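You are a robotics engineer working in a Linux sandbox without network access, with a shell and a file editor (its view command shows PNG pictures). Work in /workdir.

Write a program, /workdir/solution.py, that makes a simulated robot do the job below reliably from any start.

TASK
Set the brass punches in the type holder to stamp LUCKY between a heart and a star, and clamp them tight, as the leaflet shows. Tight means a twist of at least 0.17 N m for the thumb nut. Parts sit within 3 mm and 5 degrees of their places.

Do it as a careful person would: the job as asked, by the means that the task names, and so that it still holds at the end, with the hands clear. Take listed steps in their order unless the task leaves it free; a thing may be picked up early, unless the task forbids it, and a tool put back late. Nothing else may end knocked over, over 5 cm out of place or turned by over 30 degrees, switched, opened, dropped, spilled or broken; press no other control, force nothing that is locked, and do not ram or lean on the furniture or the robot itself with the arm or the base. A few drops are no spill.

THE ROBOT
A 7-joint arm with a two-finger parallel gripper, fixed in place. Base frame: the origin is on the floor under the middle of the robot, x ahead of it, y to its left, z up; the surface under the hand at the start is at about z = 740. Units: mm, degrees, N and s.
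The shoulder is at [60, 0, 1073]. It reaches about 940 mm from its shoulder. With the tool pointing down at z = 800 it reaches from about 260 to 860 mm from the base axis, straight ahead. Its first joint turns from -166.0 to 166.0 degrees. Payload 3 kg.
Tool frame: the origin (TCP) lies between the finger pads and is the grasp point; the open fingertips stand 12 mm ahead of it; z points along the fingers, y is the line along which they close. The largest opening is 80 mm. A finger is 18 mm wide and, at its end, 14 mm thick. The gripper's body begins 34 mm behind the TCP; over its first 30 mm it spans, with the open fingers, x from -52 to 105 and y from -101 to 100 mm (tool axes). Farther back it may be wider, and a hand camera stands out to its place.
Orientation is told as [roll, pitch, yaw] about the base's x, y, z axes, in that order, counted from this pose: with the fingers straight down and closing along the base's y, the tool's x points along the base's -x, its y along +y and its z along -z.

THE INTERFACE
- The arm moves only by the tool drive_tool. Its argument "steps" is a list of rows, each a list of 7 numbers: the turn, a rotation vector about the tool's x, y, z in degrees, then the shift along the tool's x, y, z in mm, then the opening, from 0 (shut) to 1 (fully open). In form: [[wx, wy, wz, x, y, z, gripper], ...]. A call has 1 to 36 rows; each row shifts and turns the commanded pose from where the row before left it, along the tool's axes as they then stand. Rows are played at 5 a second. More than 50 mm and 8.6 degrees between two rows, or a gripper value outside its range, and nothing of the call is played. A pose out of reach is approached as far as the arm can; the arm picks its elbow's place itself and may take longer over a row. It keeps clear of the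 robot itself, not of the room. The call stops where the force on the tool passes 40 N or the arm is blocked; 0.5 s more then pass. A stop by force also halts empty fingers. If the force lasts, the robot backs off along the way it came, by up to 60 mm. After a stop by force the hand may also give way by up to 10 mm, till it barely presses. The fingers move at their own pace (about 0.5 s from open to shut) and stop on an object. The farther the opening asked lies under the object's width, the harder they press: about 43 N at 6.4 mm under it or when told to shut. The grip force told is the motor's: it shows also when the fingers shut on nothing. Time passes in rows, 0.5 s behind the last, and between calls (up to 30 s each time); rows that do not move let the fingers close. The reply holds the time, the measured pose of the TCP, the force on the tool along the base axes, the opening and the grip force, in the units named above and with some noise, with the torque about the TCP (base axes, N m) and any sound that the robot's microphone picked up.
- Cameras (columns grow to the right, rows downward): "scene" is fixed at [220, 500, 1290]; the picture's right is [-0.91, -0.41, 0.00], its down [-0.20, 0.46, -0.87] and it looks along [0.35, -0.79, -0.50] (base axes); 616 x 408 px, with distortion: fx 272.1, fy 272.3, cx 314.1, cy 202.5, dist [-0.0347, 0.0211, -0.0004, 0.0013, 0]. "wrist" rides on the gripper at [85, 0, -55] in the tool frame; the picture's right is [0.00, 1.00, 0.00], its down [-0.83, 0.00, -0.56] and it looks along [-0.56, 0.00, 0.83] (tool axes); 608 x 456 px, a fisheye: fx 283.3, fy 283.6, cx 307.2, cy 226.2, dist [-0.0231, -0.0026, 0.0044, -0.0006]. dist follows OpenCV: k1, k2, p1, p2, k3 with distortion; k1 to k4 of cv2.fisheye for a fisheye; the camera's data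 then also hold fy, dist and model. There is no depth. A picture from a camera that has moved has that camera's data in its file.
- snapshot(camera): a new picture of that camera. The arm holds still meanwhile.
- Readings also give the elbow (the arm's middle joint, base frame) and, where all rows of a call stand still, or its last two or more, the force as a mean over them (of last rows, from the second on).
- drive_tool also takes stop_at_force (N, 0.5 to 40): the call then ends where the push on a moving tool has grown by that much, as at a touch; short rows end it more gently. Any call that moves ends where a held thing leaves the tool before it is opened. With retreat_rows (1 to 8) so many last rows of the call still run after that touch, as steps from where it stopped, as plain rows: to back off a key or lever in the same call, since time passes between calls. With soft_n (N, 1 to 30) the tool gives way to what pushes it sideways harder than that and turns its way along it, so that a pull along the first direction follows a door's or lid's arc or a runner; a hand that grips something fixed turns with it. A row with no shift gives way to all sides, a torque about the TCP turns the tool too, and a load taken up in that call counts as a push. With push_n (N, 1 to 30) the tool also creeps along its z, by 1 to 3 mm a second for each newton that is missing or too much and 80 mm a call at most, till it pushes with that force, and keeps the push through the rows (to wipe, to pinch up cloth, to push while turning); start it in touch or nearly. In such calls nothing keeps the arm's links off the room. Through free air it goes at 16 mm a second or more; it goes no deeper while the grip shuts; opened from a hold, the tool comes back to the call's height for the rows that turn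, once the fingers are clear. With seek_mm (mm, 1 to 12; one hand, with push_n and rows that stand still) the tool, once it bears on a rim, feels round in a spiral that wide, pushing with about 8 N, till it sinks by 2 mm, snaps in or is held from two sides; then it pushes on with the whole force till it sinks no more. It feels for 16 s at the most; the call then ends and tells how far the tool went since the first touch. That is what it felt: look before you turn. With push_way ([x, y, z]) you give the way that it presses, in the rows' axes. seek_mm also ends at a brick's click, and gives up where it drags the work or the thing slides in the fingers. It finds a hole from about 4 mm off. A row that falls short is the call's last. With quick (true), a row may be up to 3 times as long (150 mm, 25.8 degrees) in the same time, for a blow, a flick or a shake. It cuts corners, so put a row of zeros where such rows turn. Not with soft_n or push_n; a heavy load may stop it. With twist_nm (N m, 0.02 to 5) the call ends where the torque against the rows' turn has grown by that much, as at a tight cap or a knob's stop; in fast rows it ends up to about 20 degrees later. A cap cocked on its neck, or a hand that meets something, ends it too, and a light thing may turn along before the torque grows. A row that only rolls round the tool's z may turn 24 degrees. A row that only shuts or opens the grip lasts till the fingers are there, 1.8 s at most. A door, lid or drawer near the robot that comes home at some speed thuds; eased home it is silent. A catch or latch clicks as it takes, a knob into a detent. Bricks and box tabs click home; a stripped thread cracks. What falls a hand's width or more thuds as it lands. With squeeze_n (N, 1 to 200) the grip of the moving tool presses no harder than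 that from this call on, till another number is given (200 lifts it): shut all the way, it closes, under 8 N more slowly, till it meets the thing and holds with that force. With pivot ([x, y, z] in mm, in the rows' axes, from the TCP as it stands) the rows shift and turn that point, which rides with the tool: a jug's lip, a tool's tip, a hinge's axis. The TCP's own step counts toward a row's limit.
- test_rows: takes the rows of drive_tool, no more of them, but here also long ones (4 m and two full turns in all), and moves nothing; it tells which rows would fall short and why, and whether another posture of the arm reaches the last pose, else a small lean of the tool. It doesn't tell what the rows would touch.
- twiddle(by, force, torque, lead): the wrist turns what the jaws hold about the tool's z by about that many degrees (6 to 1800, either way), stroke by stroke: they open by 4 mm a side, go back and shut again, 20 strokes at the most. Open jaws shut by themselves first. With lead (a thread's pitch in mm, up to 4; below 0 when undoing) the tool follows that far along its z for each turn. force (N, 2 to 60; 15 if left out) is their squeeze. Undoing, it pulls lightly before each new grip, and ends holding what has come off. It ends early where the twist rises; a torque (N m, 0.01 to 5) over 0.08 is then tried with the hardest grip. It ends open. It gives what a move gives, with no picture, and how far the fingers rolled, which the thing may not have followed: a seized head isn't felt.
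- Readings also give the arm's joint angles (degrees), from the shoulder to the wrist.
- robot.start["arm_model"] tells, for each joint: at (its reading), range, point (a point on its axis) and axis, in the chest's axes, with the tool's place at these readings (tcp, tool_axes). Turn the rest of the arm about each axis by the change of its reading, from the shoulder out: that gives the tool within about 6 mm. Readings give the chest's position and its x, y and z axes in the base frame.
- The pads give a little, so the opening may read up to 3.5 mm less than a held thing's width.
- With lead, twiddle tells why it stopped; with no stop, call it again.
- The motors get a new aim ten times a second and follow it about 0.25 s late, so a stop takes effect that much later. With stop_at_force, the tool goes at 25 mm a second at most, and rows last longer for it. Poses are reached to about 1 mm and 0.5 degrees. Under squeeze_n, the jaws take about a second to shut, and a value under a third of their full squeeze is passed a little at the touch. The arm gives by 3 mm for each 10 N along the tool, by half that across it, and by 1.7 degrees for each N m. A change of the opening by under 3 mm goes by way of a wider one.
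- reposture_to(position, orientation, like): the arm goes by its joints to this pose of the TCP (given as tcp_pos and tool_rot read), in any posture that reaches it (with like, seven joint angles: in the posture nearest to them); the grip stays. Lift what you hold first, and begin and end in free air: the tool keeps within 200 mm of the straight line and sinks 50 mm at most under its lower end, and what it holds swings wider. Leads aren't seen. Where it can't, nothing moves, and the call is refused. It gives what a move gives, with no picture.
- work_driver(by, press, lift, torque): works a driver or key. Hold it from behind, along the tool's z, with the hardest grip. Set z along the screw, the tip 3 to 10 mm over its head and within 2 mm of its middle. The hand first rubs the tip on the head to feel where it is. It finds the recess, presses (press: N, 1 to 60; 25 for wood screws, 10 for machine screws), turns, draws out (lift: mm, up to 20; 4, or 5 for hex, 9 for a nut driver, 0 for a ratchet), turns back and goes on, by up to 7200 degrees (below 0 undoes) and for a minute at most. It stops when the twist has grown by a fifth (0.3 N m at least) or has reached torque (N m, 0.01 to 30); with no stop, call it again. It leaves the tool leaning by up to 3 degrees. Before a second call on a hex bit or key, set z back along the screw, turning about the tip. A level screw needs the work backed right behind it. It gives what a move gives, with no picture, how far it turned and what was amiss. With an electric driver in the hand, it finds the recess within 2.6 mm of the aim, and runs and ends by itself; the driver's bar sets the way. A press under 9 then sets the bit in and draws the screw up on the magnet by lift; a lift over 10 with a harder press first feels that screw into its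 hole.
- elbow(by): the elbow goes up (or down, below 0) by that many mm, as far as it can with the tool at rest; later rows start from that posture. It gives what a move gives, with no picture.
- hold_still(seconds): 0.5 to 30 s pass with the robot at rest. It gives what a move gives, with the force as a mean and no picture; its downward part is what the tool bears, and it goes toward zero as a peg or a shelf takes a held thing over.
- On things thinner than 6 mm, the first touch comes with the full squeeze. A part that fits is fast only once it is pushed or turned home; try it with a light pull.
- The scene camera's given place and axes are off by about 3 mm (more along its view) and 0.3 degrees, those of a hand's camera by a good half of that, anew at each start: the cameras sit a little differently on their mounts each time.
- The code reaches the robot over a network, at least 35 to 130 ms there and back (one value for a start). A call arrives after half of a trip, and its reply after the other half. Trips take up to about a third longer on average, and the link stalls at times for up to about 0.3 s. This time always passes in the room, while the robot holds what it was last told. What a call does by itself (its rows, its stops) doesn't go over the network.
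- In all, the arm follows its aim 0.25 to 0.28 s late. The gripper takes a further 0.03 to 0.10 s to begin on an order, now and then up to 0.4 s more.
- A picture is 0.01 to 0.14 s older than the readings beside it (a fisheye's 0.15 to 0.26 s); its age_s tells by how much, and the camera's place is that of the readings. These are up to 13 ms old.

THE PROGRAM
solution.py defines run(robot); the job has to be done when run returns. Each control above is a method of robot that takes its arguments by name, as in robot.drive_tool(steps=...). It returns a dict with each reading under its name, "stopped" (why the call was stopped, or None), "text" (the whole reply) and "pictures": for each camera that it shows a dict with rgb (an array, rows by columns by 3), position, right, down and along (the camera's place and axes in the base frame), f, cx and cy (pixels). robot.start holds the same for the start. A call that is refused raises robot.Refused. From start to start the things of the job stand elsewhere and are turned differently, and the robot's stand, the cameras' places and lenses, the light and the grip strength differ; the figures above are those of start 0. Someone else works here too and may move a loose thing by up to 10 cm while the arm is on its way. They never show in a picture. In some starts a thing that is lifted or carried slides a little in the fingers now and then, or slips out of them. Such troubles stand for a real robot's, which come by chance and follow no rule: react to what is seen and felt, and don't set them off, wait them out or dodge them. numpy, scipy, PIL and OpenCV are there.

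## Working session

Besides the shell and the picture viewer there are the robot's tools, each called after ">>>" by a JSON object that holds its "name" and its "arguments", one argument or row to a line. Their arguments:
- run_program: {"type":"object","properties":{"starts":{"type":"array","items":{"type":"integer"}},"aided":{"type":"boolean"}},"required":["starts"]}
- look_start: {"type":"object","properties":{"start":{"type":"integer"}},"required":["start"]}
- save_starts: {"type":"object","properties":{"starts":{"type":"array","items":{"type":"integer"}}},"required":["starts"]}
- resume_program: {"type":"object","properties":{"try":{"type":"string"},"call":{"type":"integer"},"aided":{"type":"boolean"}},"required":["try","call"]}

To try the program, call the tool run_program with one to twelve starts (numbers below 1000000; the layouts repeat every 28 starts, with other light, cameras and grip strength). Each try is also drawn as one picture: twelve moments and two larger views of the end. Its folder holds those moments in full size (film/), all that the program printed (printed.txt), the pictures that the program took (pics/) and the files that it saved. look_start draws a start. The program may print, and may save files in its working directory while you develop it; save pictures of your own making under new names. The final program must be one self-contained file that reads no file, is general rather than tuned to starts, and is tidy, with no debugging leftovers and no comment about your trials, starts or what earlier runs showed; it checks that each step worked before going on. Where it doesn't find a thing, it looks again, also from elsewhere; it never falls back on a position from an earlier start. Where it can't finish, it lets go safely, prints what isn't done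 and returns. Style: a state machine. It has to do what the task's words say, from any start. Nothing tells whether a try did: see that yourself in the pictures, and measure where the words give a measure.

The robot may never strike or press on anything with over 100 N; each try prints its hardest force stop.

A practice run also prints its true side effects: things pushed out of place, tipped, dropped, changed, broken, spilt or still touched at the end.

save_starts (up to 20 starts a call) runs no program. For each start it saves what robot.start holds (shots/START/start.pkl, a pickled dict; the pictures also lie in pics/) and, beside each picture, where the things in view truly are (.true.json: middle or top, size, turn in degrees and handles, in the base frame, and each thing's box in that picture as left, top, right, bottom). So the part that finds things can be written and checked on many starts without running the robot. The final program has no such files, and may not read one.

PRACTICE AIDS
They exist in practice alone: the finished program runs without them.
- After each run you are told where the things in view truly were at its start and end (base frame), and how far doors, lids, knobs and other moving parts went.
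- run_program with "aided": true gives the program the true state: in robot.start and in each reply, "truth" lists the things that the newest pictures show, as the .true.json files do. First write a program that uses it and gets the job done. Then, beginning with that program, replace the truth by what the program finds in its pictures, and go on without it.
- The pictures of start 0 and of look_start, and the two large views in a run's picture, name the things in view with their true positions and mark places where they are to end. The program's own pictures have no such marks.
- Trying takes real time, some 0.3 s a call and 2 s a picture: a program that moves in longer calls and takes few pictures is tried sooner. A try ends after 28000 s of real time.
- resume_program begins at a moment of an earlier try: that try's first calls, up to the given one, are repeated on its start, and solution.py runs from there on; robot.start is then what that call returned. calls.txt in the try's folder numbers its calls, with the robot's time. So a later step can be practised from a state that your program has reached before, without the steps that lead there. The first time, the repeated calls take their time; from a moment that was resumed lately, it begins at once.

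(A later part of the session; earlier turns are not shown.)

View /workdir/pics/all_scene.png

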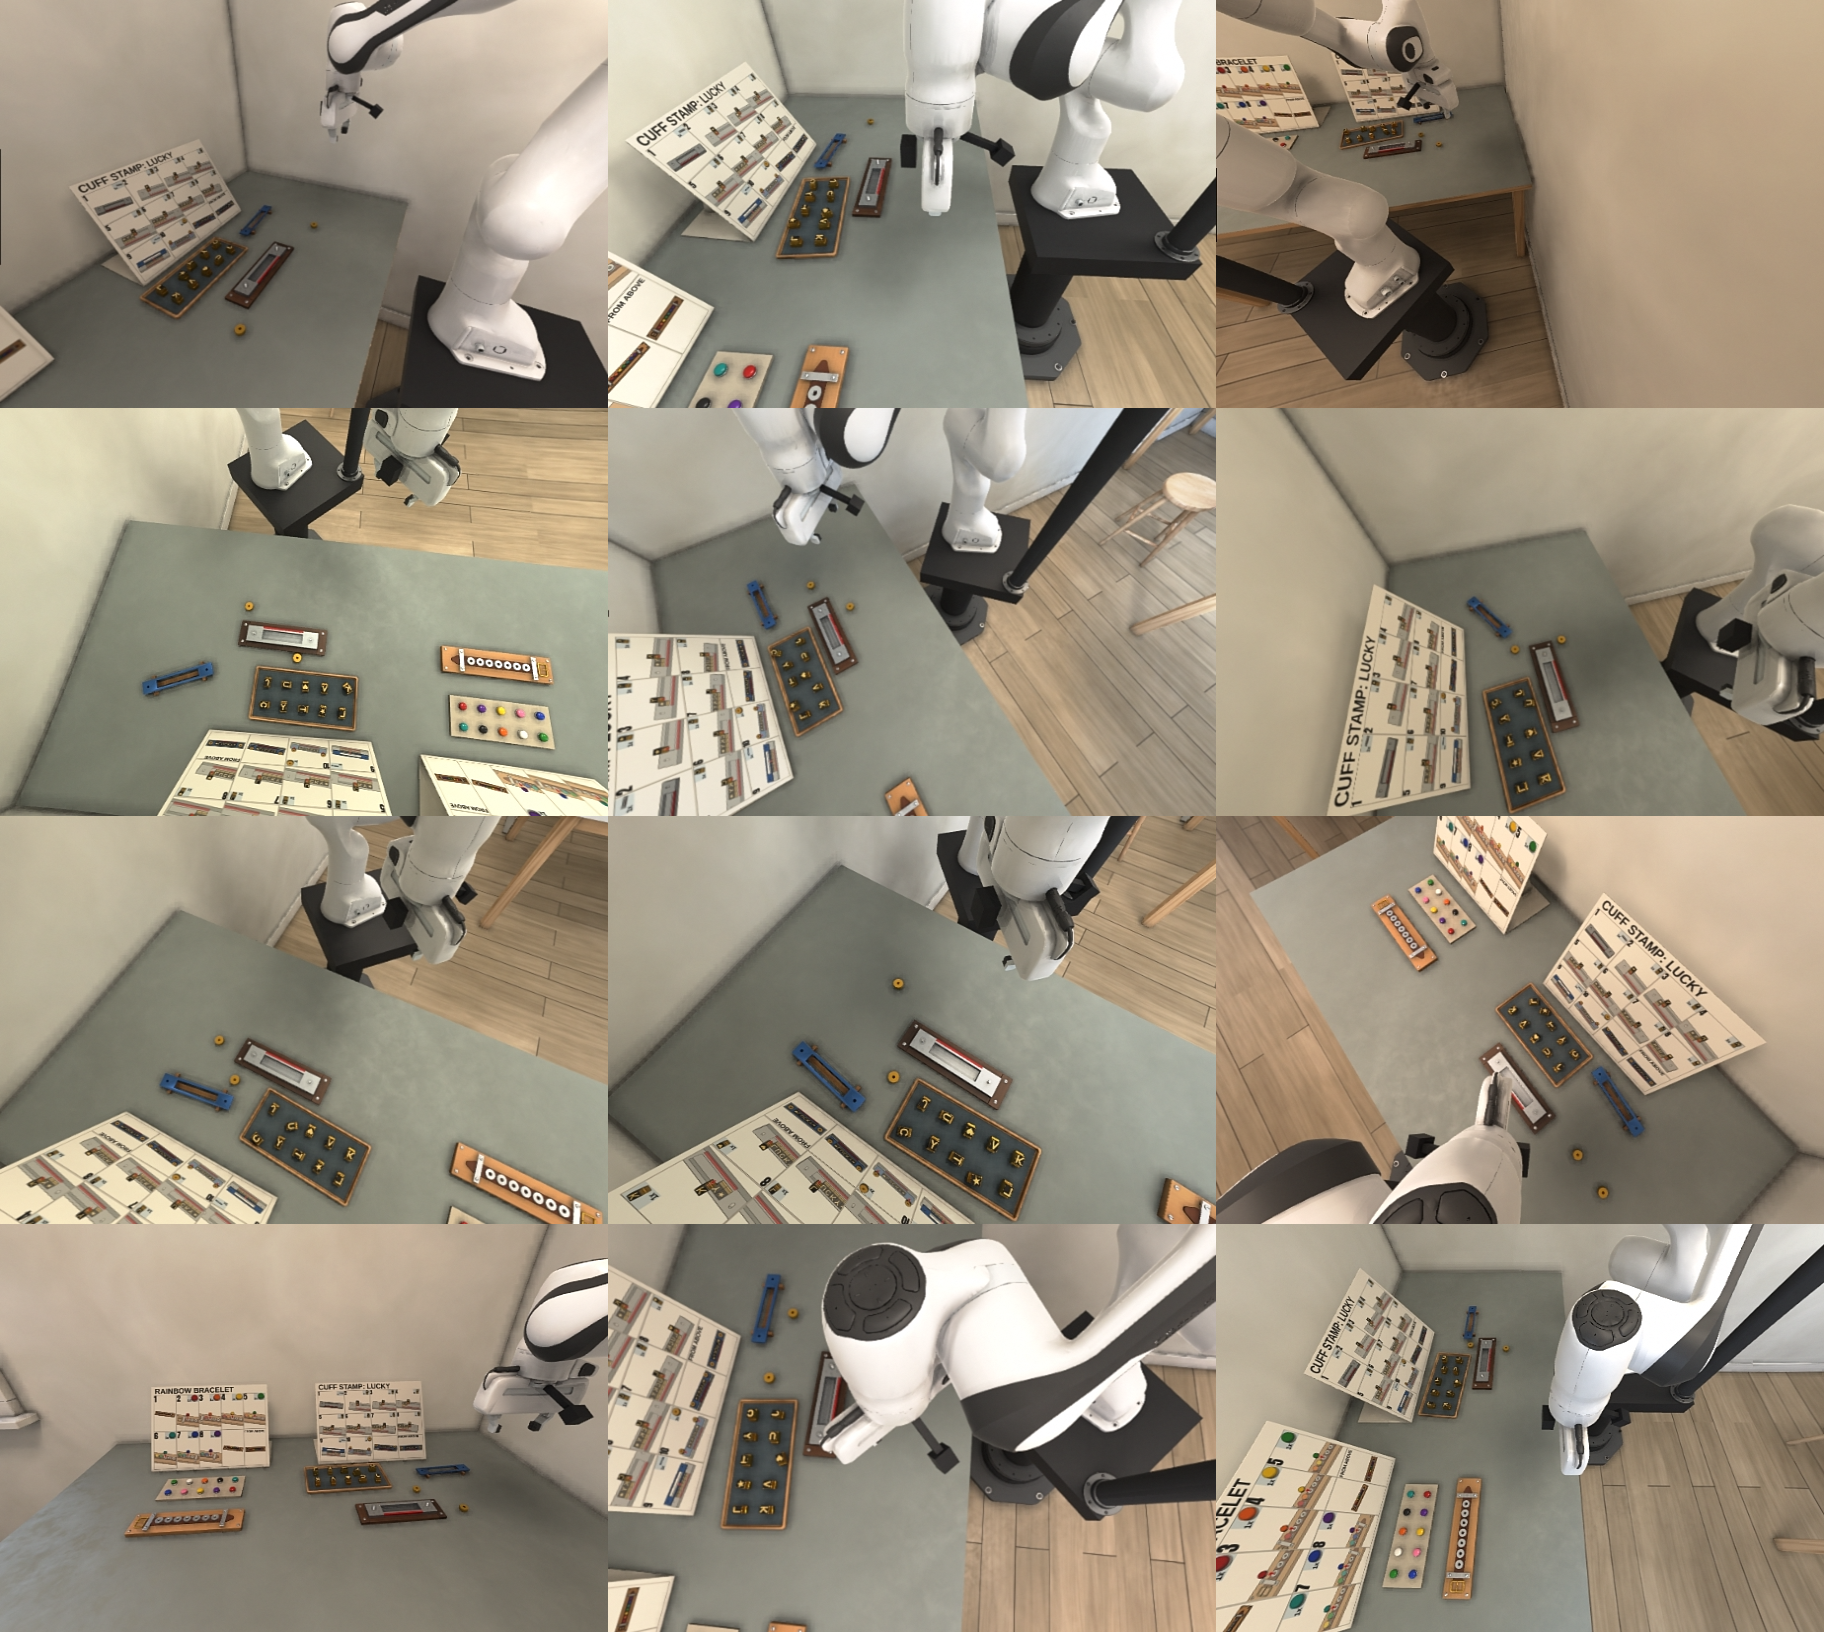

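View /workdir/pics/all_wrist.png

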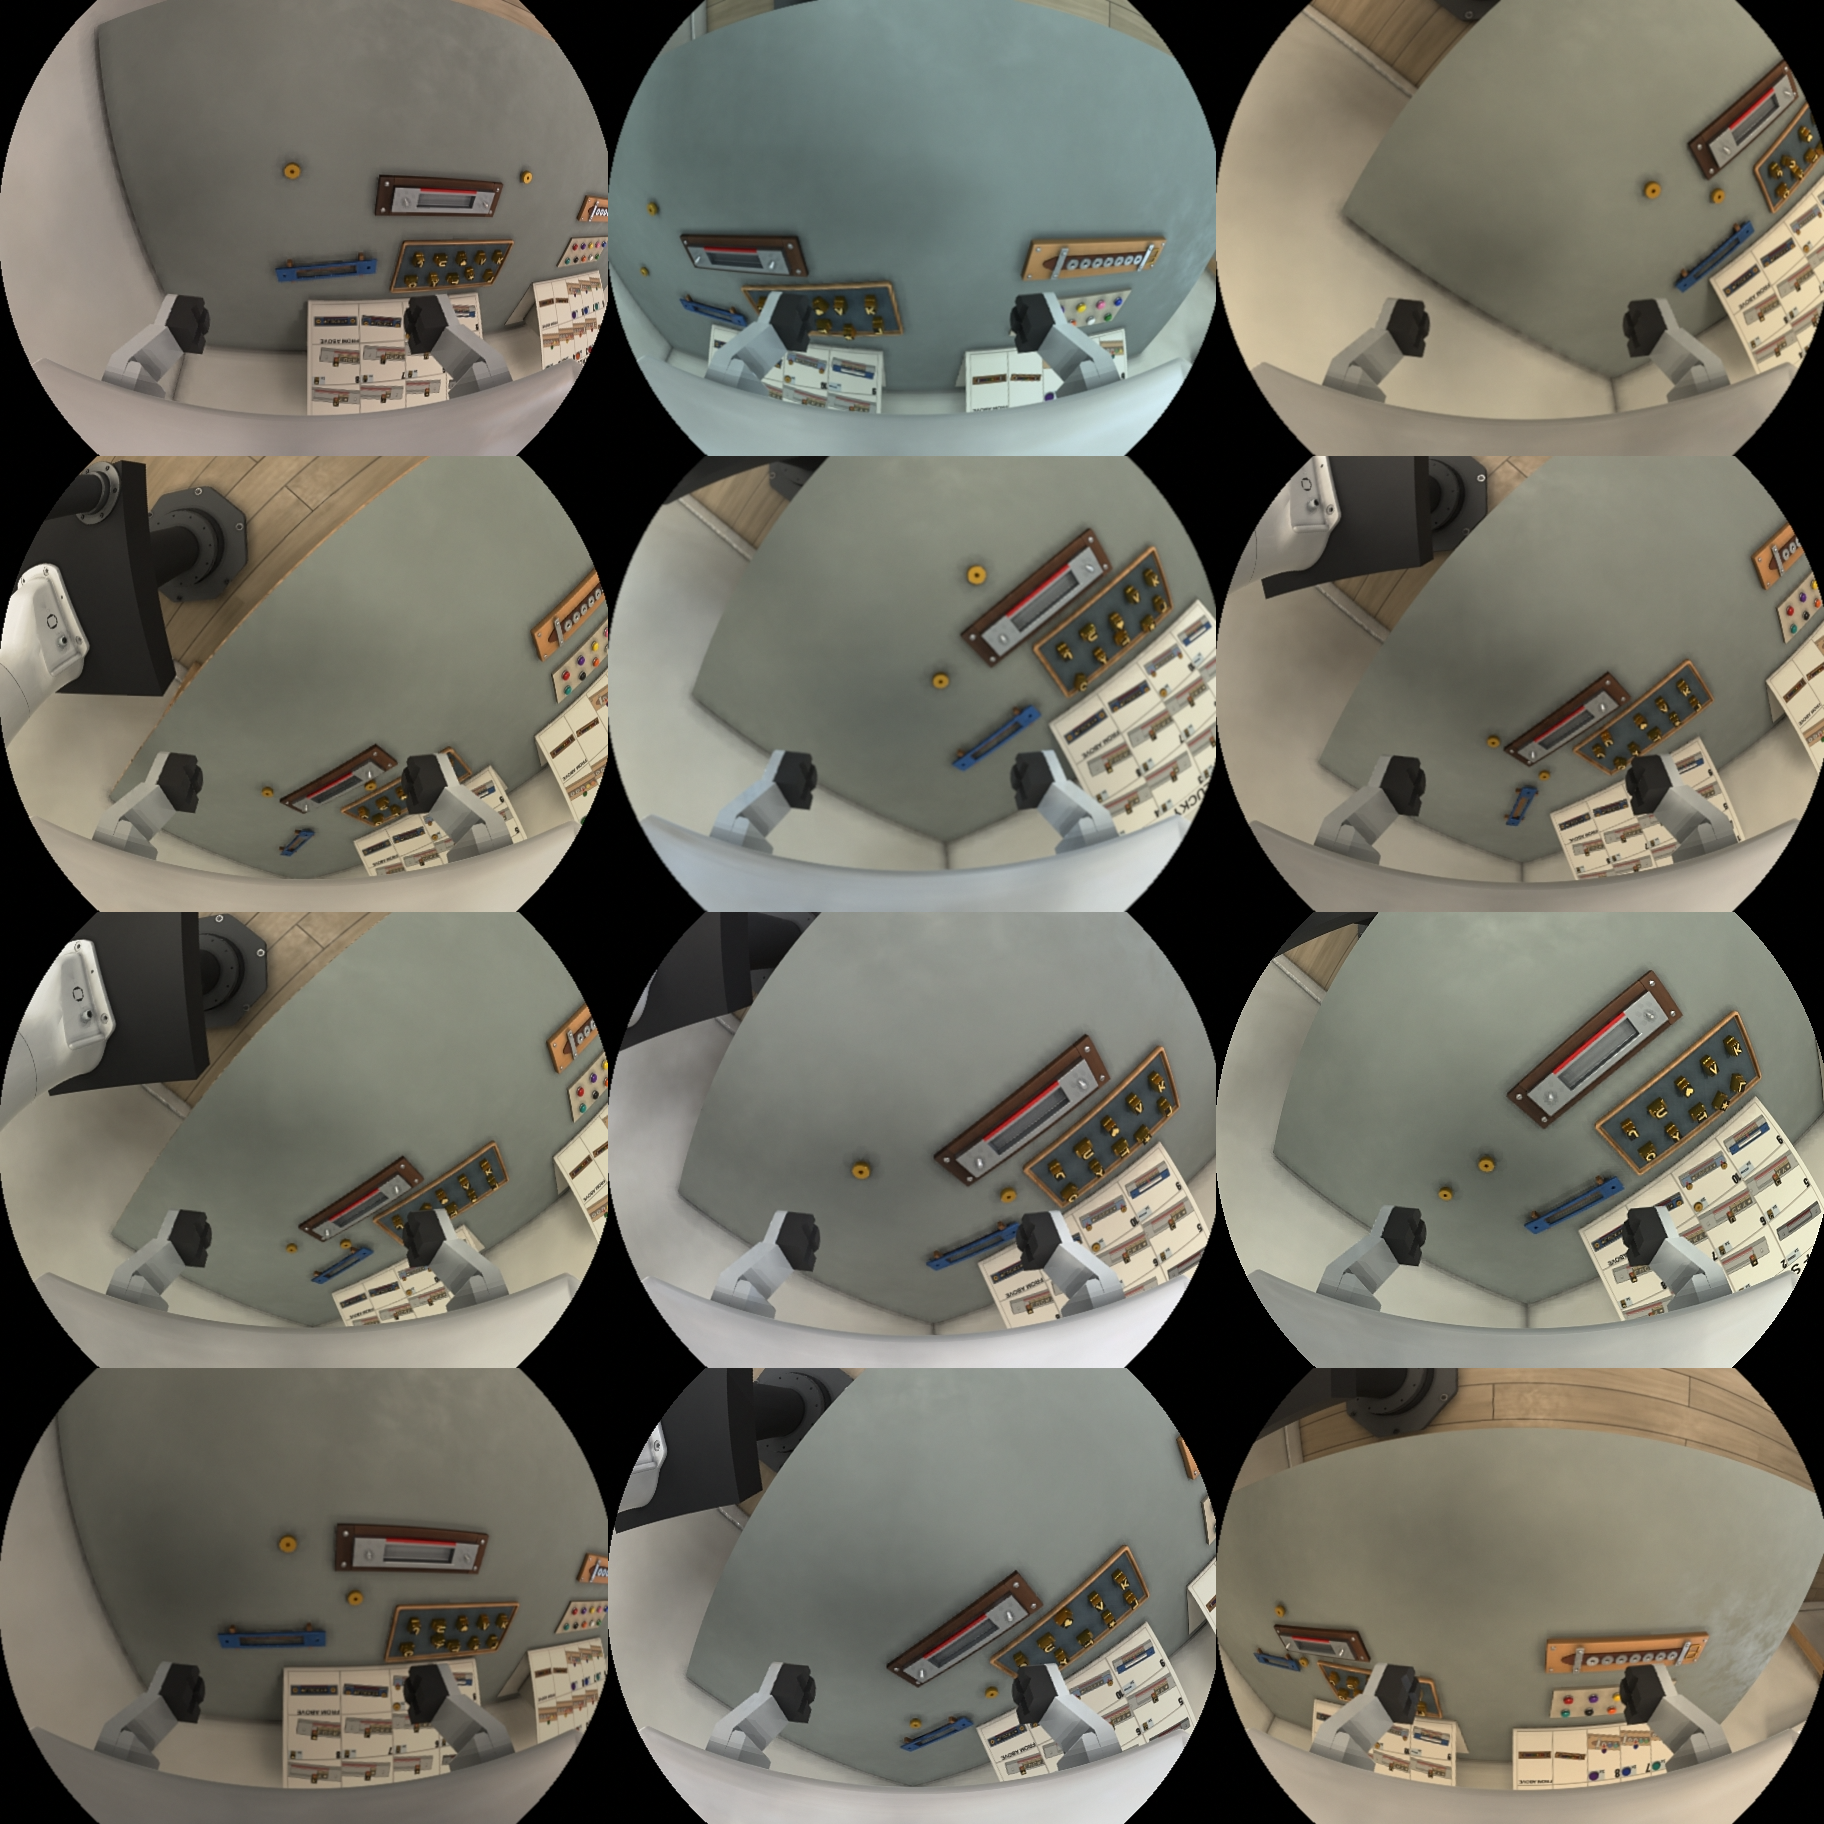

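```bash
cd /workdir; cat > lib0.py <<'E'
import numpy as np, cv2, pickle
from scipy.spatial.transform import Rotation as Rot
R0=np.diag([-1.,1,-1])
def rot_of(rpy): return Rot.from_euler('xyz',rpy,degrees=True).as_matrix()@R0
def project(c,P):
    P=np.asarray(P,float)-np.asarray(c['position'])
    x=P@np.asarray(c['right']);y=P@np.asarray(c['down']);z=P@np.asarray(c['along'])
    k=c['dist']
    if c['model']=='fisheye':
        r=np.hypot(x,y)+1e-12;t=np.arctan2(r,z);t2=t*t
        d=t*(1+t2*(k[0]+t2*(k[1]+t2*(k[2]+t2*k[3]))))/r
        u,v=x*d,y*d
    else:
        x=x/z;y=y/z;r2=x*x+y*y;d=1+r2*(k[0]+r2*(k[1]+r2*k[4]))
        u=x*d+2*k[2]*x*y+k[3]*(r2+2*x*x);v=y*d+k[2]*(r2+2*y*y)+2*k[3]*x*y
    return np.stack([c['cx']+c['f']*u,c['cy']+c['fy']*v],-1)
def rays(c,uv):
    uv=np.asarray(uv,float).reshape(-1,1,2)
    K=np.array([[c['f'],0,c['cx']],[0,c['fy'],c['cy']],[0,0,1]])
    d=np.asarray(c['dist'],float)
    n=(cv2.fisheye.undistortPoints(uv,K,d) if c['model']=='fisheye' else cv2.undistortPoints(uv,K,d)).reshape(-1,2)
    D=n[:,:1]*np.asarray(c['right'])+n[:,1:]*np.asarray(c['down'])+np.asarray(c['along'])
    return D/np.linalg.norm(D,axis=1)[:,None]
def onplane(c,uv,z):
    D=rays(c,uv);p=np.asarray(c['position'])
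    return p+D*((z-p[2])/D[:,2])[:,None]
def tri(cs,uvs):
    A=np.zeros((3,3));b=np.zeros(3)
    for c,uv in zip(cs,uvs):
        d=rays(c,uv)[0];M=np.eye(3)-np.outer(d,d);A+=M;b+=M@np.asarray(c['position'])
    return np.linalg.solve(A,b)
def ortho(c,centre,yaw,z,w,h,res,interp=cv2.INTER_CUBIC):
    """columns along direction yaw, rows along yaw-90 (as seen from above)"""
    a=np.radians(yaw);ex=np.array([np.cos(a),np.sin(a),0]);ey=np.array([np.sin(a),-np.cos(a),0])
    nx=int(round(w/res));ny=int(round(h/res))
    X,Y=np.meshgrid((np.arange(nx)-(nx-1)/2)*res,(np.arange(ny)-(ny-1)/2)*res)
    P=np.array([centre[0],centre[1],z])+X[...,None]*ex+Y[...,None]*ey
    uv=project(c,P).astype(np.float32)
    return cv2.remap(c['rgb'],uv[...,0],uv[...,1],interp)
class Arm:
    def __init__(s,robot):
        s.r=robot;s.last=robot.start;s.p=np.array(s.last['tcp_pos'],float);s.R=rot_of(s.last['tool_rot']);s.g=min(1,s.last['width']/80)
    def rows(s,p,R,g,step=45,turn=8):
        p=np.asarray(p,float)
        rv=Rot.from_matrix(s.R.T@R).as_rotvec(degrees=True)
        n=max(1,int(np.ceil(max(np.linalg.norm(p-s.p)/step,np.linalg.norm(rv)/turn))))
        out=[];Rk=s.R.copy();dR=Rot.from_rotvec(rv/n,degrees=True).as_matrix()
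        for i in range(n):
            out.append([*(rv/n),*(Rk.T@(p-s.p)/n),g]);Rk=Rk@dR
        return [[float(x) for x in r] for r in out]
    def go(s,p,R=None,g=None,step=45,turn=8,**k):
        R=s.R if R is None else R;g=s.g if g is None else g
        rows=s.rows(p,R,g,step,turn)
        for i in range(0,len(rows),36):
            s.last=s.r.drive_tool(steps=rows[i:i+36],**k)
            if s.last['stopped']: break
        s.g=g
        s.p=np.array(s.last['tcp_pos'],float);s.R=rot_of(s.last['tool_rot'])
        L=s.last
        print('go',np.round(p,1),'->',L['tcp_pos'],L['tool_rot'],'F',L['force'],'T',L['wrist_torque'],'w',L['width'],L['grip_force'],L['stopped'],L['joint angles'],list(L.get('pictures',{})))
        return s.last
    def snap(s,name,cam='wrist'):
        r=s.r.snapshot(camera=cam)
        pickle.dump(r,open(name+'.pkl','wb'))
        return r
E
python3 -c "
from lib0 import *
d=pickle.load(open('shots/0/start.pkl','rb'))
s=d['pictures']['scene'];w=d['pictures']['wrist']
print(onplane(w,[[308,301],[478,293]],740))
print(onplane(s,[[242,211],[133,283]],740))
print(tri([s,w],[[242,211],[308,301]]),tri([s,w],[[133,283],[478,293]]))
for uv,y in (([197,139],-140),([71,187],220)):
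    D=rays(s,uv)[0];print(s['position']+D*(y-s['position'][1])/D[1])
"
```

```text
[[ 826.542508   -195.28765966  740.        ]
 [ 834.00936636  231.92824527  740.        ]]
[[ 834.12849965 -193.76322842  740.        ]
 [ 877.1447787   228.47038042  740.        ]]
[ 833.96687736 -195.32613255  736.85389295] [848.14376459 236.70002298 746.19850069]
[ 929.9684991  -140.         1024.98474698]
[ 974.04050758  220.         1005.26048652]
```

```bash
cd /workdir; cat lib0.py > solution.py; cat >> solution.py <<'E'
def run(robot):
    a=Arm(robot)
    print(robot.start.get('truth'))
    R=rot_of([0,-45,0])
    a.go([700,-90,1031],R)
    i=0
    for x,z,ys in ((861,1031,(-90,125)),(829,951,(125,-90)),(799,871,(-140,-35,70,175))):
        for y in ys:
            a.go([x,y,z],R);a.snap(f'leaf{i}');i+=1
    a.go([700,120,950],R)
    R=rot_of([0,25,0])
    for n,p in (('tray',[740,120,880]),('tray1',[750,170,810]),('tray2',[750,60,810]),('keeper',[740,-162,820]),('holder',[610,40,820]),('nut',[560,222,800])):
        a.go(p,R);a.snap(n)
    R=rot_of([0,0,0])
    for n,p in (('nutb',[514,222,790]),('holderb',[570,40,800]),('holderc',[570,-20,800]),('trayb',[710,120,800]),('keeperb',[726,-162,800])):
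        a.go(p,R);r=a.snap(n)
    print(r)
    a.go([600,0,900],R)
E
```

```text
(no output)
```

>>> {"name": "run_program", "arguments": {
  "starts": [0],
  "aided": true
}}

```text
start 0: the program ran to its end; ended at 39 s after 41 calls; force stops 0; side effects: none; picture: runs/004_start0/film.png
truly, at the start (base frame, mm): star punch middle [751.0, 158.0, 756.0], turned -75.0 degrees; letter y punch middle [760.0, 66.0, 756.0], turned 92.0 degrees; letter k punch middle [707.0, 220.0, 756.0], turned -91.0 degrees; letter c punch middle [759.0, 15.0, 756.0], turned 179.0 degrees; letter u punch middle [704.0, 67.0, 756.0], turned -1.0 degrees; letter l punch middle [763.0, 219.0, 756.0], turned 89.0 degrees; heart punch middle [705.0, 118.0, 756.0], turned -87.0 degrees; keeper plate middle [726.0, -162.0, 754.0], turned -84.0 degrees; thumb nut middle [514.0, 222.0, 747.0], turned -24.0 degrees; thumb nut middle [525.0, -220.0, 747.0], turned 124.0 degrees; type holder middle [570.0, 40.0, 756.0], turned -90.0 degrees; keeper rest middle [726.0, -162.0, 746.0], turned -84.0 degrees
truly, at the end (base frame, mm): star punch middle [751.0, 158.0, 756.0], turned -75.0 degrees; letter y punch middle [760.0, 66.0, 756.0], turned 92.0 degrees; letter k punch middle [707.0, 220.0, 756.0], turned -91.0 degrees; letter c punch middle [759.0, 15.0, 756.0], turned 179.0 degrees; letter u punch middle [704.0, 67.0, 756.0], turned -1.0 degrees; letter l punch middle [763.0, 219.0, 756.0], turned 89.0 degrees; heart punch middle [705.0, 118.0, 756.0], turned -87.0 degrees; keeper plate middle [726.0, -162.0, 754.0], turned -84.0 degrees; thumb nut middle [514.0, 222.0, 747.0], turned -24.0 degrees; thumb nut middle [525.0, -220.0, 747.0], turned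 124.0 degrees; type holder middle [570.0, 40.0, 756.0], turned -90.0 degrees; letter j punch middle [703.0, 16.0, 756.0], turned -96.0 degrees; type tray middle [733.0, 118.0, 745.0], turned -91.0 degrees; letter t punch middle [761.0, 117.0, 756.0], turned -1.0 degrees; letter v punch middle [706.0, 169.0, 756.0], turned 89.0 degrees; keeper rest middle [726.0, -162.0, 746.0], turned -84.0 degrees
0, 'foot_top_z': [752.0, 757.0]}, {'name': 'thumb nut', 'centre': [514.0, 222.0, 747.0], 'size': [24.0, 24.0, 14.0], 'yaw': -24.0, 'tilt': 0, 'foot_top_z': [740.0, 754.0]}, {'name': 'thumb nut', 'centre': [525.0, -220.0, 747.0], 'size': [24.0, 24.0, 14.0], 'yaw': 124.0, 'tilt': 0, 'foot_top_z': [740.0, 754.0]}, {'name': 'keeper rest', 'centre': [726.0, -162.0, 746.0], 'size': [142.0, 52.0, 12.0], 'yaw': -84.0, 'tilt': 0, 'foot_top_z': [740.0, 752.0]}, {'name': 'letter j punch', 'centre': [703.0, 16.0, 756.0], 'size': [16.0, 26.0, 23.0], 'yaw': -96.0, 'tilt': 0, 'foot_top_z': [744.0, 767.0]}, {'name': 'leaflet', 'centre': [922.0, 11.0, 873.0], 'size': [420.0, 193.0, 265.0], 'yaw': -91.0, 'tilt': 0, 'foot_top_z': [740.0, 1005.0]}, {'name': 'type holder', 'centre': [570.0, 40.0, 756.0], 'size': [200.0, 44.0, 33.0], 'yaw': -90.0, 'tilt': 0, 'foot_top_z': [740.0, 773.0]}, {'name': 'letter t punch', 'centre': [761.0, 117.0, 756.0], 'size': [16.0, 26.0, 23.0], 'yaw': -1.0, 'tilt': 0, 'foot_top_z': [744.0, 767.0]}, {'name': 'type tray', 'centre': [733.0, 118.0, 745.0], 'size': [280.0, 135.0, 11.0], 'yaw': -91.0, 'tilt': 0, 'foot_top_z': [740.0, 751.0]}], 'pictures': {'wrist': {'position': array([ 643.7, -160.5,  854.4]), 'right': array([-0.0013,  1.    ,  0.0055]), 'down': array([ 0.8253, -0.0021,  0.5646]), 'along': array([ 0.5646,  0.0054, -0.8253]), 'f': 283.3, 'cx': 307.2, 'cy':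 226.2, 'fy': 283.6, 'dist': array([-0.0231, -0.0026,  0.0044, -0.0006]), 'model': 'fisheye', 'age_s': 0.242, 'rgb': array([[[1, 1, 1],
        [1, 1, 1],
        [0, 1, 1],
        ...,
        [1, 0, 1],
        [0, 1, 1],
        [0, 1, 1]],

       [[1, 1, 1],
        [0, 0, 0],
        [0, 0, 0],
        ...,
        [0, 0, 0],
        [0, 0, 0],
        [0, 0, 1]],

       [[0, 1, 1],
        [0, 0, 0],
        [0, 0, 0],
        ...,
        [0, 0, 0],
        [0, 0, 0],
        [0, 0, 0]],

       ...,

       [[0, 0, 0],
        [0, 0, 0],
        [0, 0, 0],
        ...,
        [0, 0, 0],
        [0, 0, 0],
        [1, 0, 1]],

       [[0, 0, 0],
        [0, 0, 0],
        [0, 0, 0],
        ...,
        [0, 0, 0],
        [0, 0, 0],
        [1, 0, 1]],

       [[1, 1, 0],
        [1, 1, 1],
        [0, 0, 0],
        ...,
        [0, 0, 0],
        [0, 0, 1],
        [0, 0, 1]]], shape=(456, 608, 3), dtype=uint8)}}}
go [600   0 900] -> [598.9, -1.2, 898.9] [0.3, -0.2, 0.1] F [0.1, -0.5, 0.0] T [0.0, 0.05, 0.03] w 79.9 0.0 None [47.8, 19.9, -47.8, 128.7, 23.7, 39.9, -16.9] []
```

```bash
cd /workdir; ls runs/004_start0 runs/004_start0/pics | head -100; grep ^go runs/004_start0/printed.txt; head -5 runs/004_start0/calls.txt | cut -c1-300
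```

```text
runs/004_start0:
calls.txt
film
film.png
holder.pkl
holderb.pkl
holderc.pkl
keeper.pkl
keeperb.pkl
leaf0.pkl
leaf1.pkl
leaf2.pkl
leaf3.pkl
leaf4.pkl
leaf5.pkl
leaf6.pkl
leaf7.pkl
nut.pkl
nutb.pkl
pics
printed.txt
solution.py
tray.pkl
tray1.pkl
tray2.pkl
trayb.pkl

runs/004_start0/pics:
000_scene.json
000_scene.png
000_wrist.json
000_wrist.png
003_wrist.json
003_wrist.png
006_wrist.json
006_wrist.png
008_wrist.json
008_wrist.png
010_wrist.json
010_wrist.png
012_wrist.json
012_wrist.png
015_wrist.json
015_wrist.png
017_wrist.json
017_wrist.png
019_wrist.json
019_wrist.png
023_wrist.json
023_wrist.png
025_wrist.json
025_wrist.png
027_wrist.json
027_wrist.png
029_wrist.json
029_wrist.png
032_wrist.json
032_wrist.png
034_wrist.json
034_wrist.png
036_wrist.json
036_wrist.png
039_wrist.json
039_wrist.png
041_wrist.json
041_wrist.png
043_wrist.json
043_wrist.png
046_wrist.json
046_wrist.png
go [ 700  -90 1031] -> [700.3, -89.7, 1030.9] [-0.1, -45.2, 0.0] F [-0.1, -0.8, 0.1] T [0.03, 0.03, 0.04] w 79.9 0.0 None [3.2, 11.2, -4.2, 123.2, 71.7, 1.1, -71.8] []
go [ 861  -90 1031] -> [862.1, -88.3, 1030.0] [-0.1, -44.8, 0.0] F [0.2, 0.2, 0.1] T [0.01, 0.0, 0.01] w 79.9 0.1 None [10.4, 36.2, -17.4, 90.2, 46.6, 13.5, -41.3] []
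go [ 861  125 1031] -> [854.3, 122.8, 1034.7] [0.1, -44.8, -0.1] F [1.1, -0.6, 0.3] T [0.05, 0.0, 0.01] w 79.9 0.1 None [39.4, 39.6, -34.1, 92.2, 35.9, 11.6, -12.3] []
go [829 125 951] -> [832.0, 125.2, 950.6] [0.5, -45.5, -0.2] F [0.4, -0.1, -0.3] T [-0.02, -0.03, -0.01] w 79.9 0.1 None [32.5, 41.9, -21.7, 97.6, 40.5, -1.1, -18.9] []
go [829 -90 951] -> [829.2, -90.6, 949.3] [-0.3, -44.8, 0.3] F [-0.2, -0.5, 0.4] T [-0.01, -0.01, 0.04] w 79.9 0.1 None [-8.0, 37.4, 6.7, 99.2, 42.0, -1.7, -47.0] []
go [ 799 -140  871] -> [801.6, -139.4, 870.9] [-0.4, -44.9, 0.3] F [1.3, 0.6, 0.5] T [0.0, 0.03, -0.01] w 79.9 0.1 None [-29.2, 46.8, 27.5, 101.4, 38.7, -12.0, -59.0] []
go [799 -35 871] -> [798.0, -35.6, 870.8] [0.5, -44.8, -0.3] F [0.4, -0.3, -1.4] T [0.02, -0.01, 0.02] w 79.9 0.0 None [-16.2, 44.7, 23.3, 104.1, 43.9, -16.9, -53.4] []
go [799  70 871] -> [802.4, 65.7, 870.7] [0.0, -45.1, 0.0] F [-0.1, 0.3, 0.0] T [0.04, 0.01, 0.01] w 79.9 0.0 None [5.7, 45.0, 9.3, 99.8, 54.8, -16.5, -49.6] []
go [799 175 871] -> [797.5, 180.3, 871.3] [0.1, -45.1, -0.2] F [1.2, 0.8, 0.4] T [-0.01, 0.0, 0.0] w 79.9 0.0 None [41.9, 51.4, -23.3, 93.3, 72.5, -5.2, -40.8] []
go [700 120 950] -> [698.5, 121.6, 949.0] [-0.5, -45.2, 0.4] F [0.1, -0.8, 0.4] T [0.02, 0.02, 0.05] w 79.9 0.0 None [14.3, 24.7, 8.9, 121.9, 62.9, -21.0, -47.9] []
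go [740 120 880] -> [739.0, 118.6, 881.3] [-0.1, 25.1, 0.0] F [0.3, 0.2, -0.3] T [-0.01, -0.01, -0.04] w 79.9 0.1 None [25.6, 61.6, -32.8, 54.2, 29.3, 96.3, -1.9] []
go [750 170 810] -> [750.5, 171.0, 808.9] [-0.2, 25.0, 0.0] F [0.7, 0.7, 0.5] T [-0.01, -0.04, -0.03] w 79.9 0.2 None [21.2, 77.4, -27.6, 32.5, 30.5, 98.6, 6.0] []
go [750  60 810] -> [749.2, 60.9, 811.4] [0.4, 25.1, 0.1] F [0.1, 0.0, -0.2] T [-0.06, -0.02, 0.04] w 79.9 0.2 None [19.3, 68.0, -29.9, 52.0, 28.1, 91.3, -5.7] []
go [ 740 -162  820] -> [742.8, -164.5, 820.7] [0.2, 24.9, 0.1] F [-0.5, 0.4, -0.3] T [-0.05, 0.03, 0.01] w 79.9 0.2 None [2.9, 70.8, -33.5, 46.7, 24.7, 92.9, -21.1] []
go [610  40 820] -> [608.3, 39.9, 818.4] [-0.3, 25.1, -0.3] F [0.3, 0.3, -0.5] T [0.0, 0.03, -0.06] w 79.9 0.1 None [37.7, 42.7, -38.1, 104.1, 27.1, 70.0, -13.8] []
go [560 222 800] -> [561.9, 225.3, 800.5] [0.1, 25.0, 0.2] F [-0.5, -0.5, 0.2] T [0.01, 0.03, 0.0] w 79.9 0.1 None [50.9, 41.7, -32.3, 105.3, 32.3, 67.3, 0.5] []
go [514 222 790] -> [512.9, 221.0, 790.4] [0.0, 0.0, -0.1] F [0.1, -0.5, -0.2] T [-0.01, 0.03, 0.01] w 79.9 0.0 None [63.7, 29.7, -33.1, 133.2, 37.8, 26.2, -0.6] []
go [570  40 800] -> [569.6, 37.8, 798.6] [0.2, 0.2, 0.0] F [-0.1, -0.2, -0.4] T [-0.03, 0.04, 0.0] w 79.9 0.2 None [44.9, 30.3, -36.6, 131.9, 39.1, 28.8, -23.2] []
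go [570 -20 800] -> [570.4, -18.0, 798.4] [-0.1, 0.0, 0.0] F [-0.7, 0.3, 0.3] T [-0.01, 0.0, 0.01] w 79.9 0.0 None [38.8, 30.3, -36.6, 132.0, 39.0, 28.4, -29.3] []
go [710 120 800] -> [708.1, 119.4, 802.4] [-0.6, 0.1, -0.1] F [0.5, 0.3, -0.6] T [0.06, 0.0, 0.03] w 79.9 0.1 None [41.4, 47.7, -34.4, 99.1, 35.6, 44.8, -10.3] []
go [ 726 -162  800] -> [729.7, -160.6, 799.4] [0.3, -0.2, 0.1] F [-0.6, -0.5, 0.8] T [0.03, -0.01, 0.01] w 79.9 0.1 None [15.3, 52.5, -34.6, 91.0, 37.5, 48.5, -34.4] []
go [600   0 900] -> [598.9, -1.2, 898.9] [0.3, -0.2, 0.1] F [0.1, -0.5, 0.0] T [0.0, 0.05, 0.03] w 79.9 0.0 None [47.8, 19.9, -47.8, 128.7, 23.7, 39.9, -16.9] []
1 2.1 s drive_tool
2 3.5 s drive_tool
3 3.6 s snapshot
4 5.2 s drive_tool
5 5.3 s snapshot
```

```bash
cd /workdir; cat > leaf.py <<'E'
from lib0 import *
D='runs/004_start0/'
o=np.array([826,11,740.]);a=np.radians(-91);ex=np.array([np.cos(a),np.sin(a),0]);n=np.array([-np.sin(a),np.cos(a),0])
t=np.radians(28);up=n*np.sin(t)+np.array([0,0,np.cos(t)])
def rect(c,u0,u1,v0,v1,res):
    U,V=np.meshgrid(np.arange(u0,u1,res),np.arange(v1,v0,-res))
    uv=project(c,o+U[...,None]*ex+V[...,None]*up).astype(np.float32)
    return cv2.remap(c['rgb'],uv[...,0],uv[...,1],cv2.INTER_CUBIC)[...,::-1]
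L=lambda i:pickle.load(open(D+f'leaf{i}.pkl','rb'))['pictures']['wrist']
r=.22
top=np.hstack([rect(L(1),-215,0,170,310,r),rect(L(0),0,215,170,310,r)])
mid=np.hstack([rect(L(2),-215,0,85,180,r),rect(L(3),0,215,85,180,r)])
cv2.imwrite('pics/leaf_a.png',np.vstack([top,mid]))
r=.14
b=[rect(L(i),u-60,u+60,-5,100,r) for i,u in ((7,-157),(6,-52),(5,52),(4,157))]
cv2.imwrite('pics/leaf_b.png',np.vstack([np.hstack(b[:2]),np.hstack(b[2:])]))
E
python3 leaf.py
```

```text
(no output)
```

View /workdir/pics/leaf_a.png

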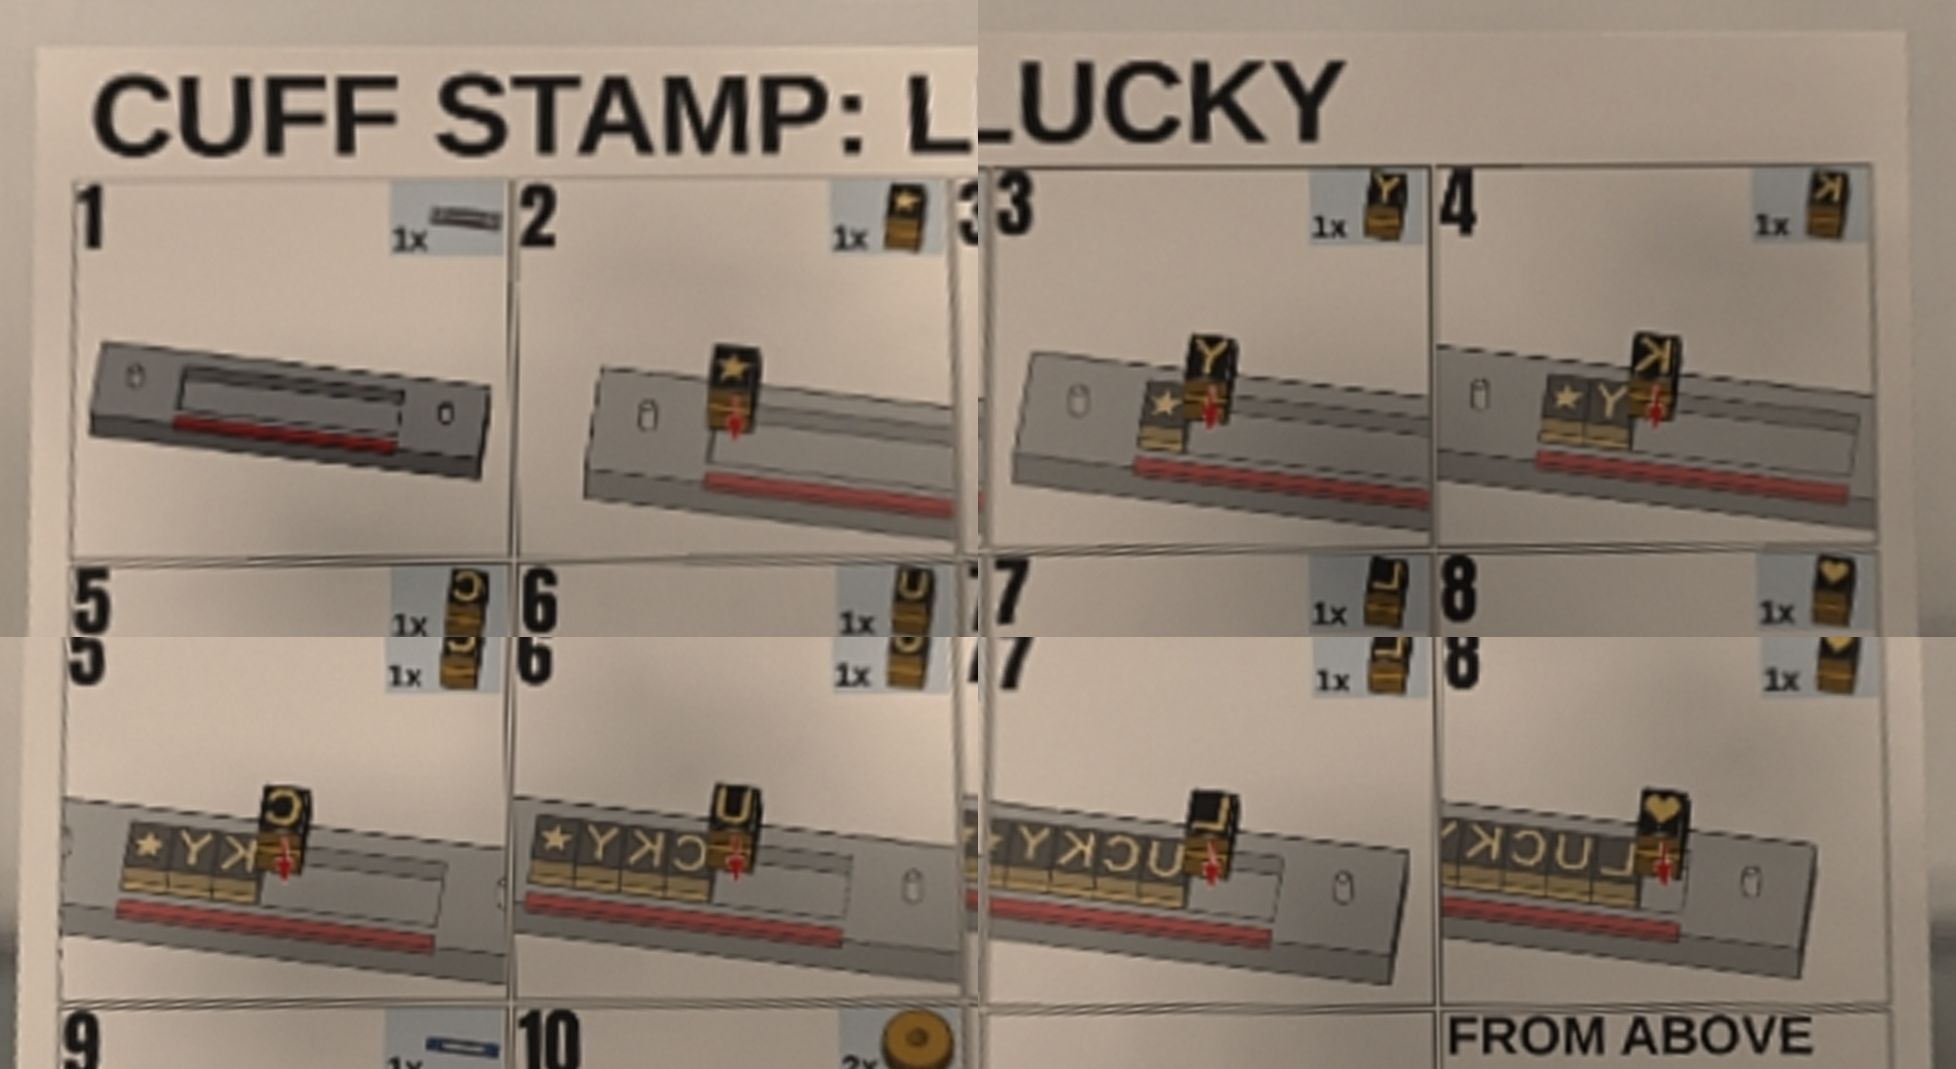

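View /workdir/pics/leaf_b.png

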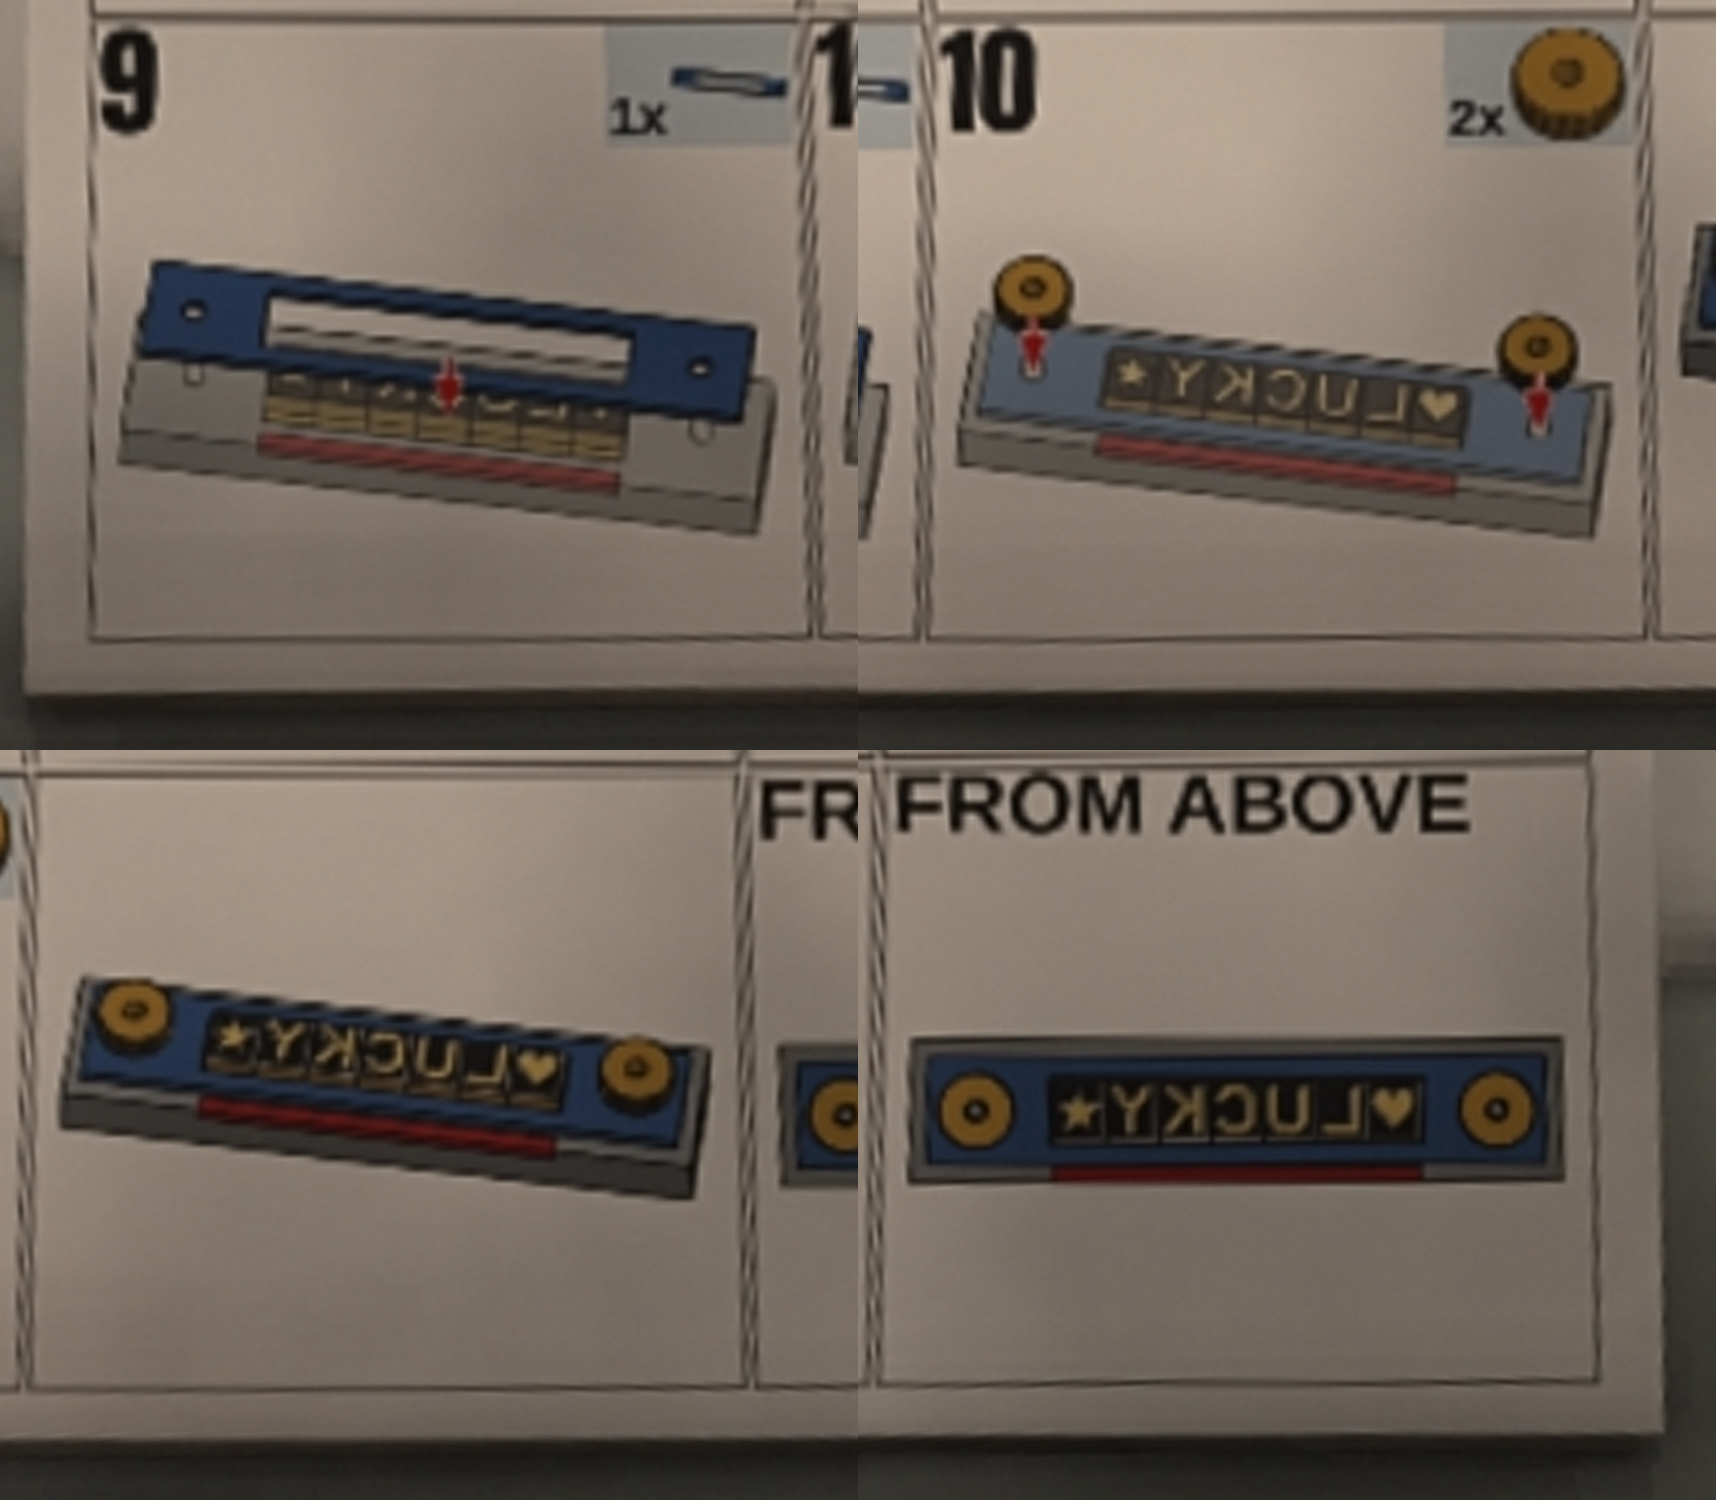

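```bash
cd /workdir; python3 -c "
from lib0 import *
D='runs/004_start0/'
L=lambda n:cv2.resize(pickle.load(open(D+n+'.pkl','rb'))['pictures']['wrist']['rgb'][...,::-1],None,fx=1.5,fy=1.5,interpolation=cv2.INTER_CUBIC)
cv2.imwrite('pics/a.png',np.vstack([np.hstack([L('tray1'),L('trayb')]),np.hstack([L('holder'),L('holderc')])]))
cv2.imwrite('pics/b.png',np.vstack([np.hstack([L('keeper'),L('keeperb')]),np.hstack([L('nut'),L('nutb')])]))
"
```

```text
(no output)
```

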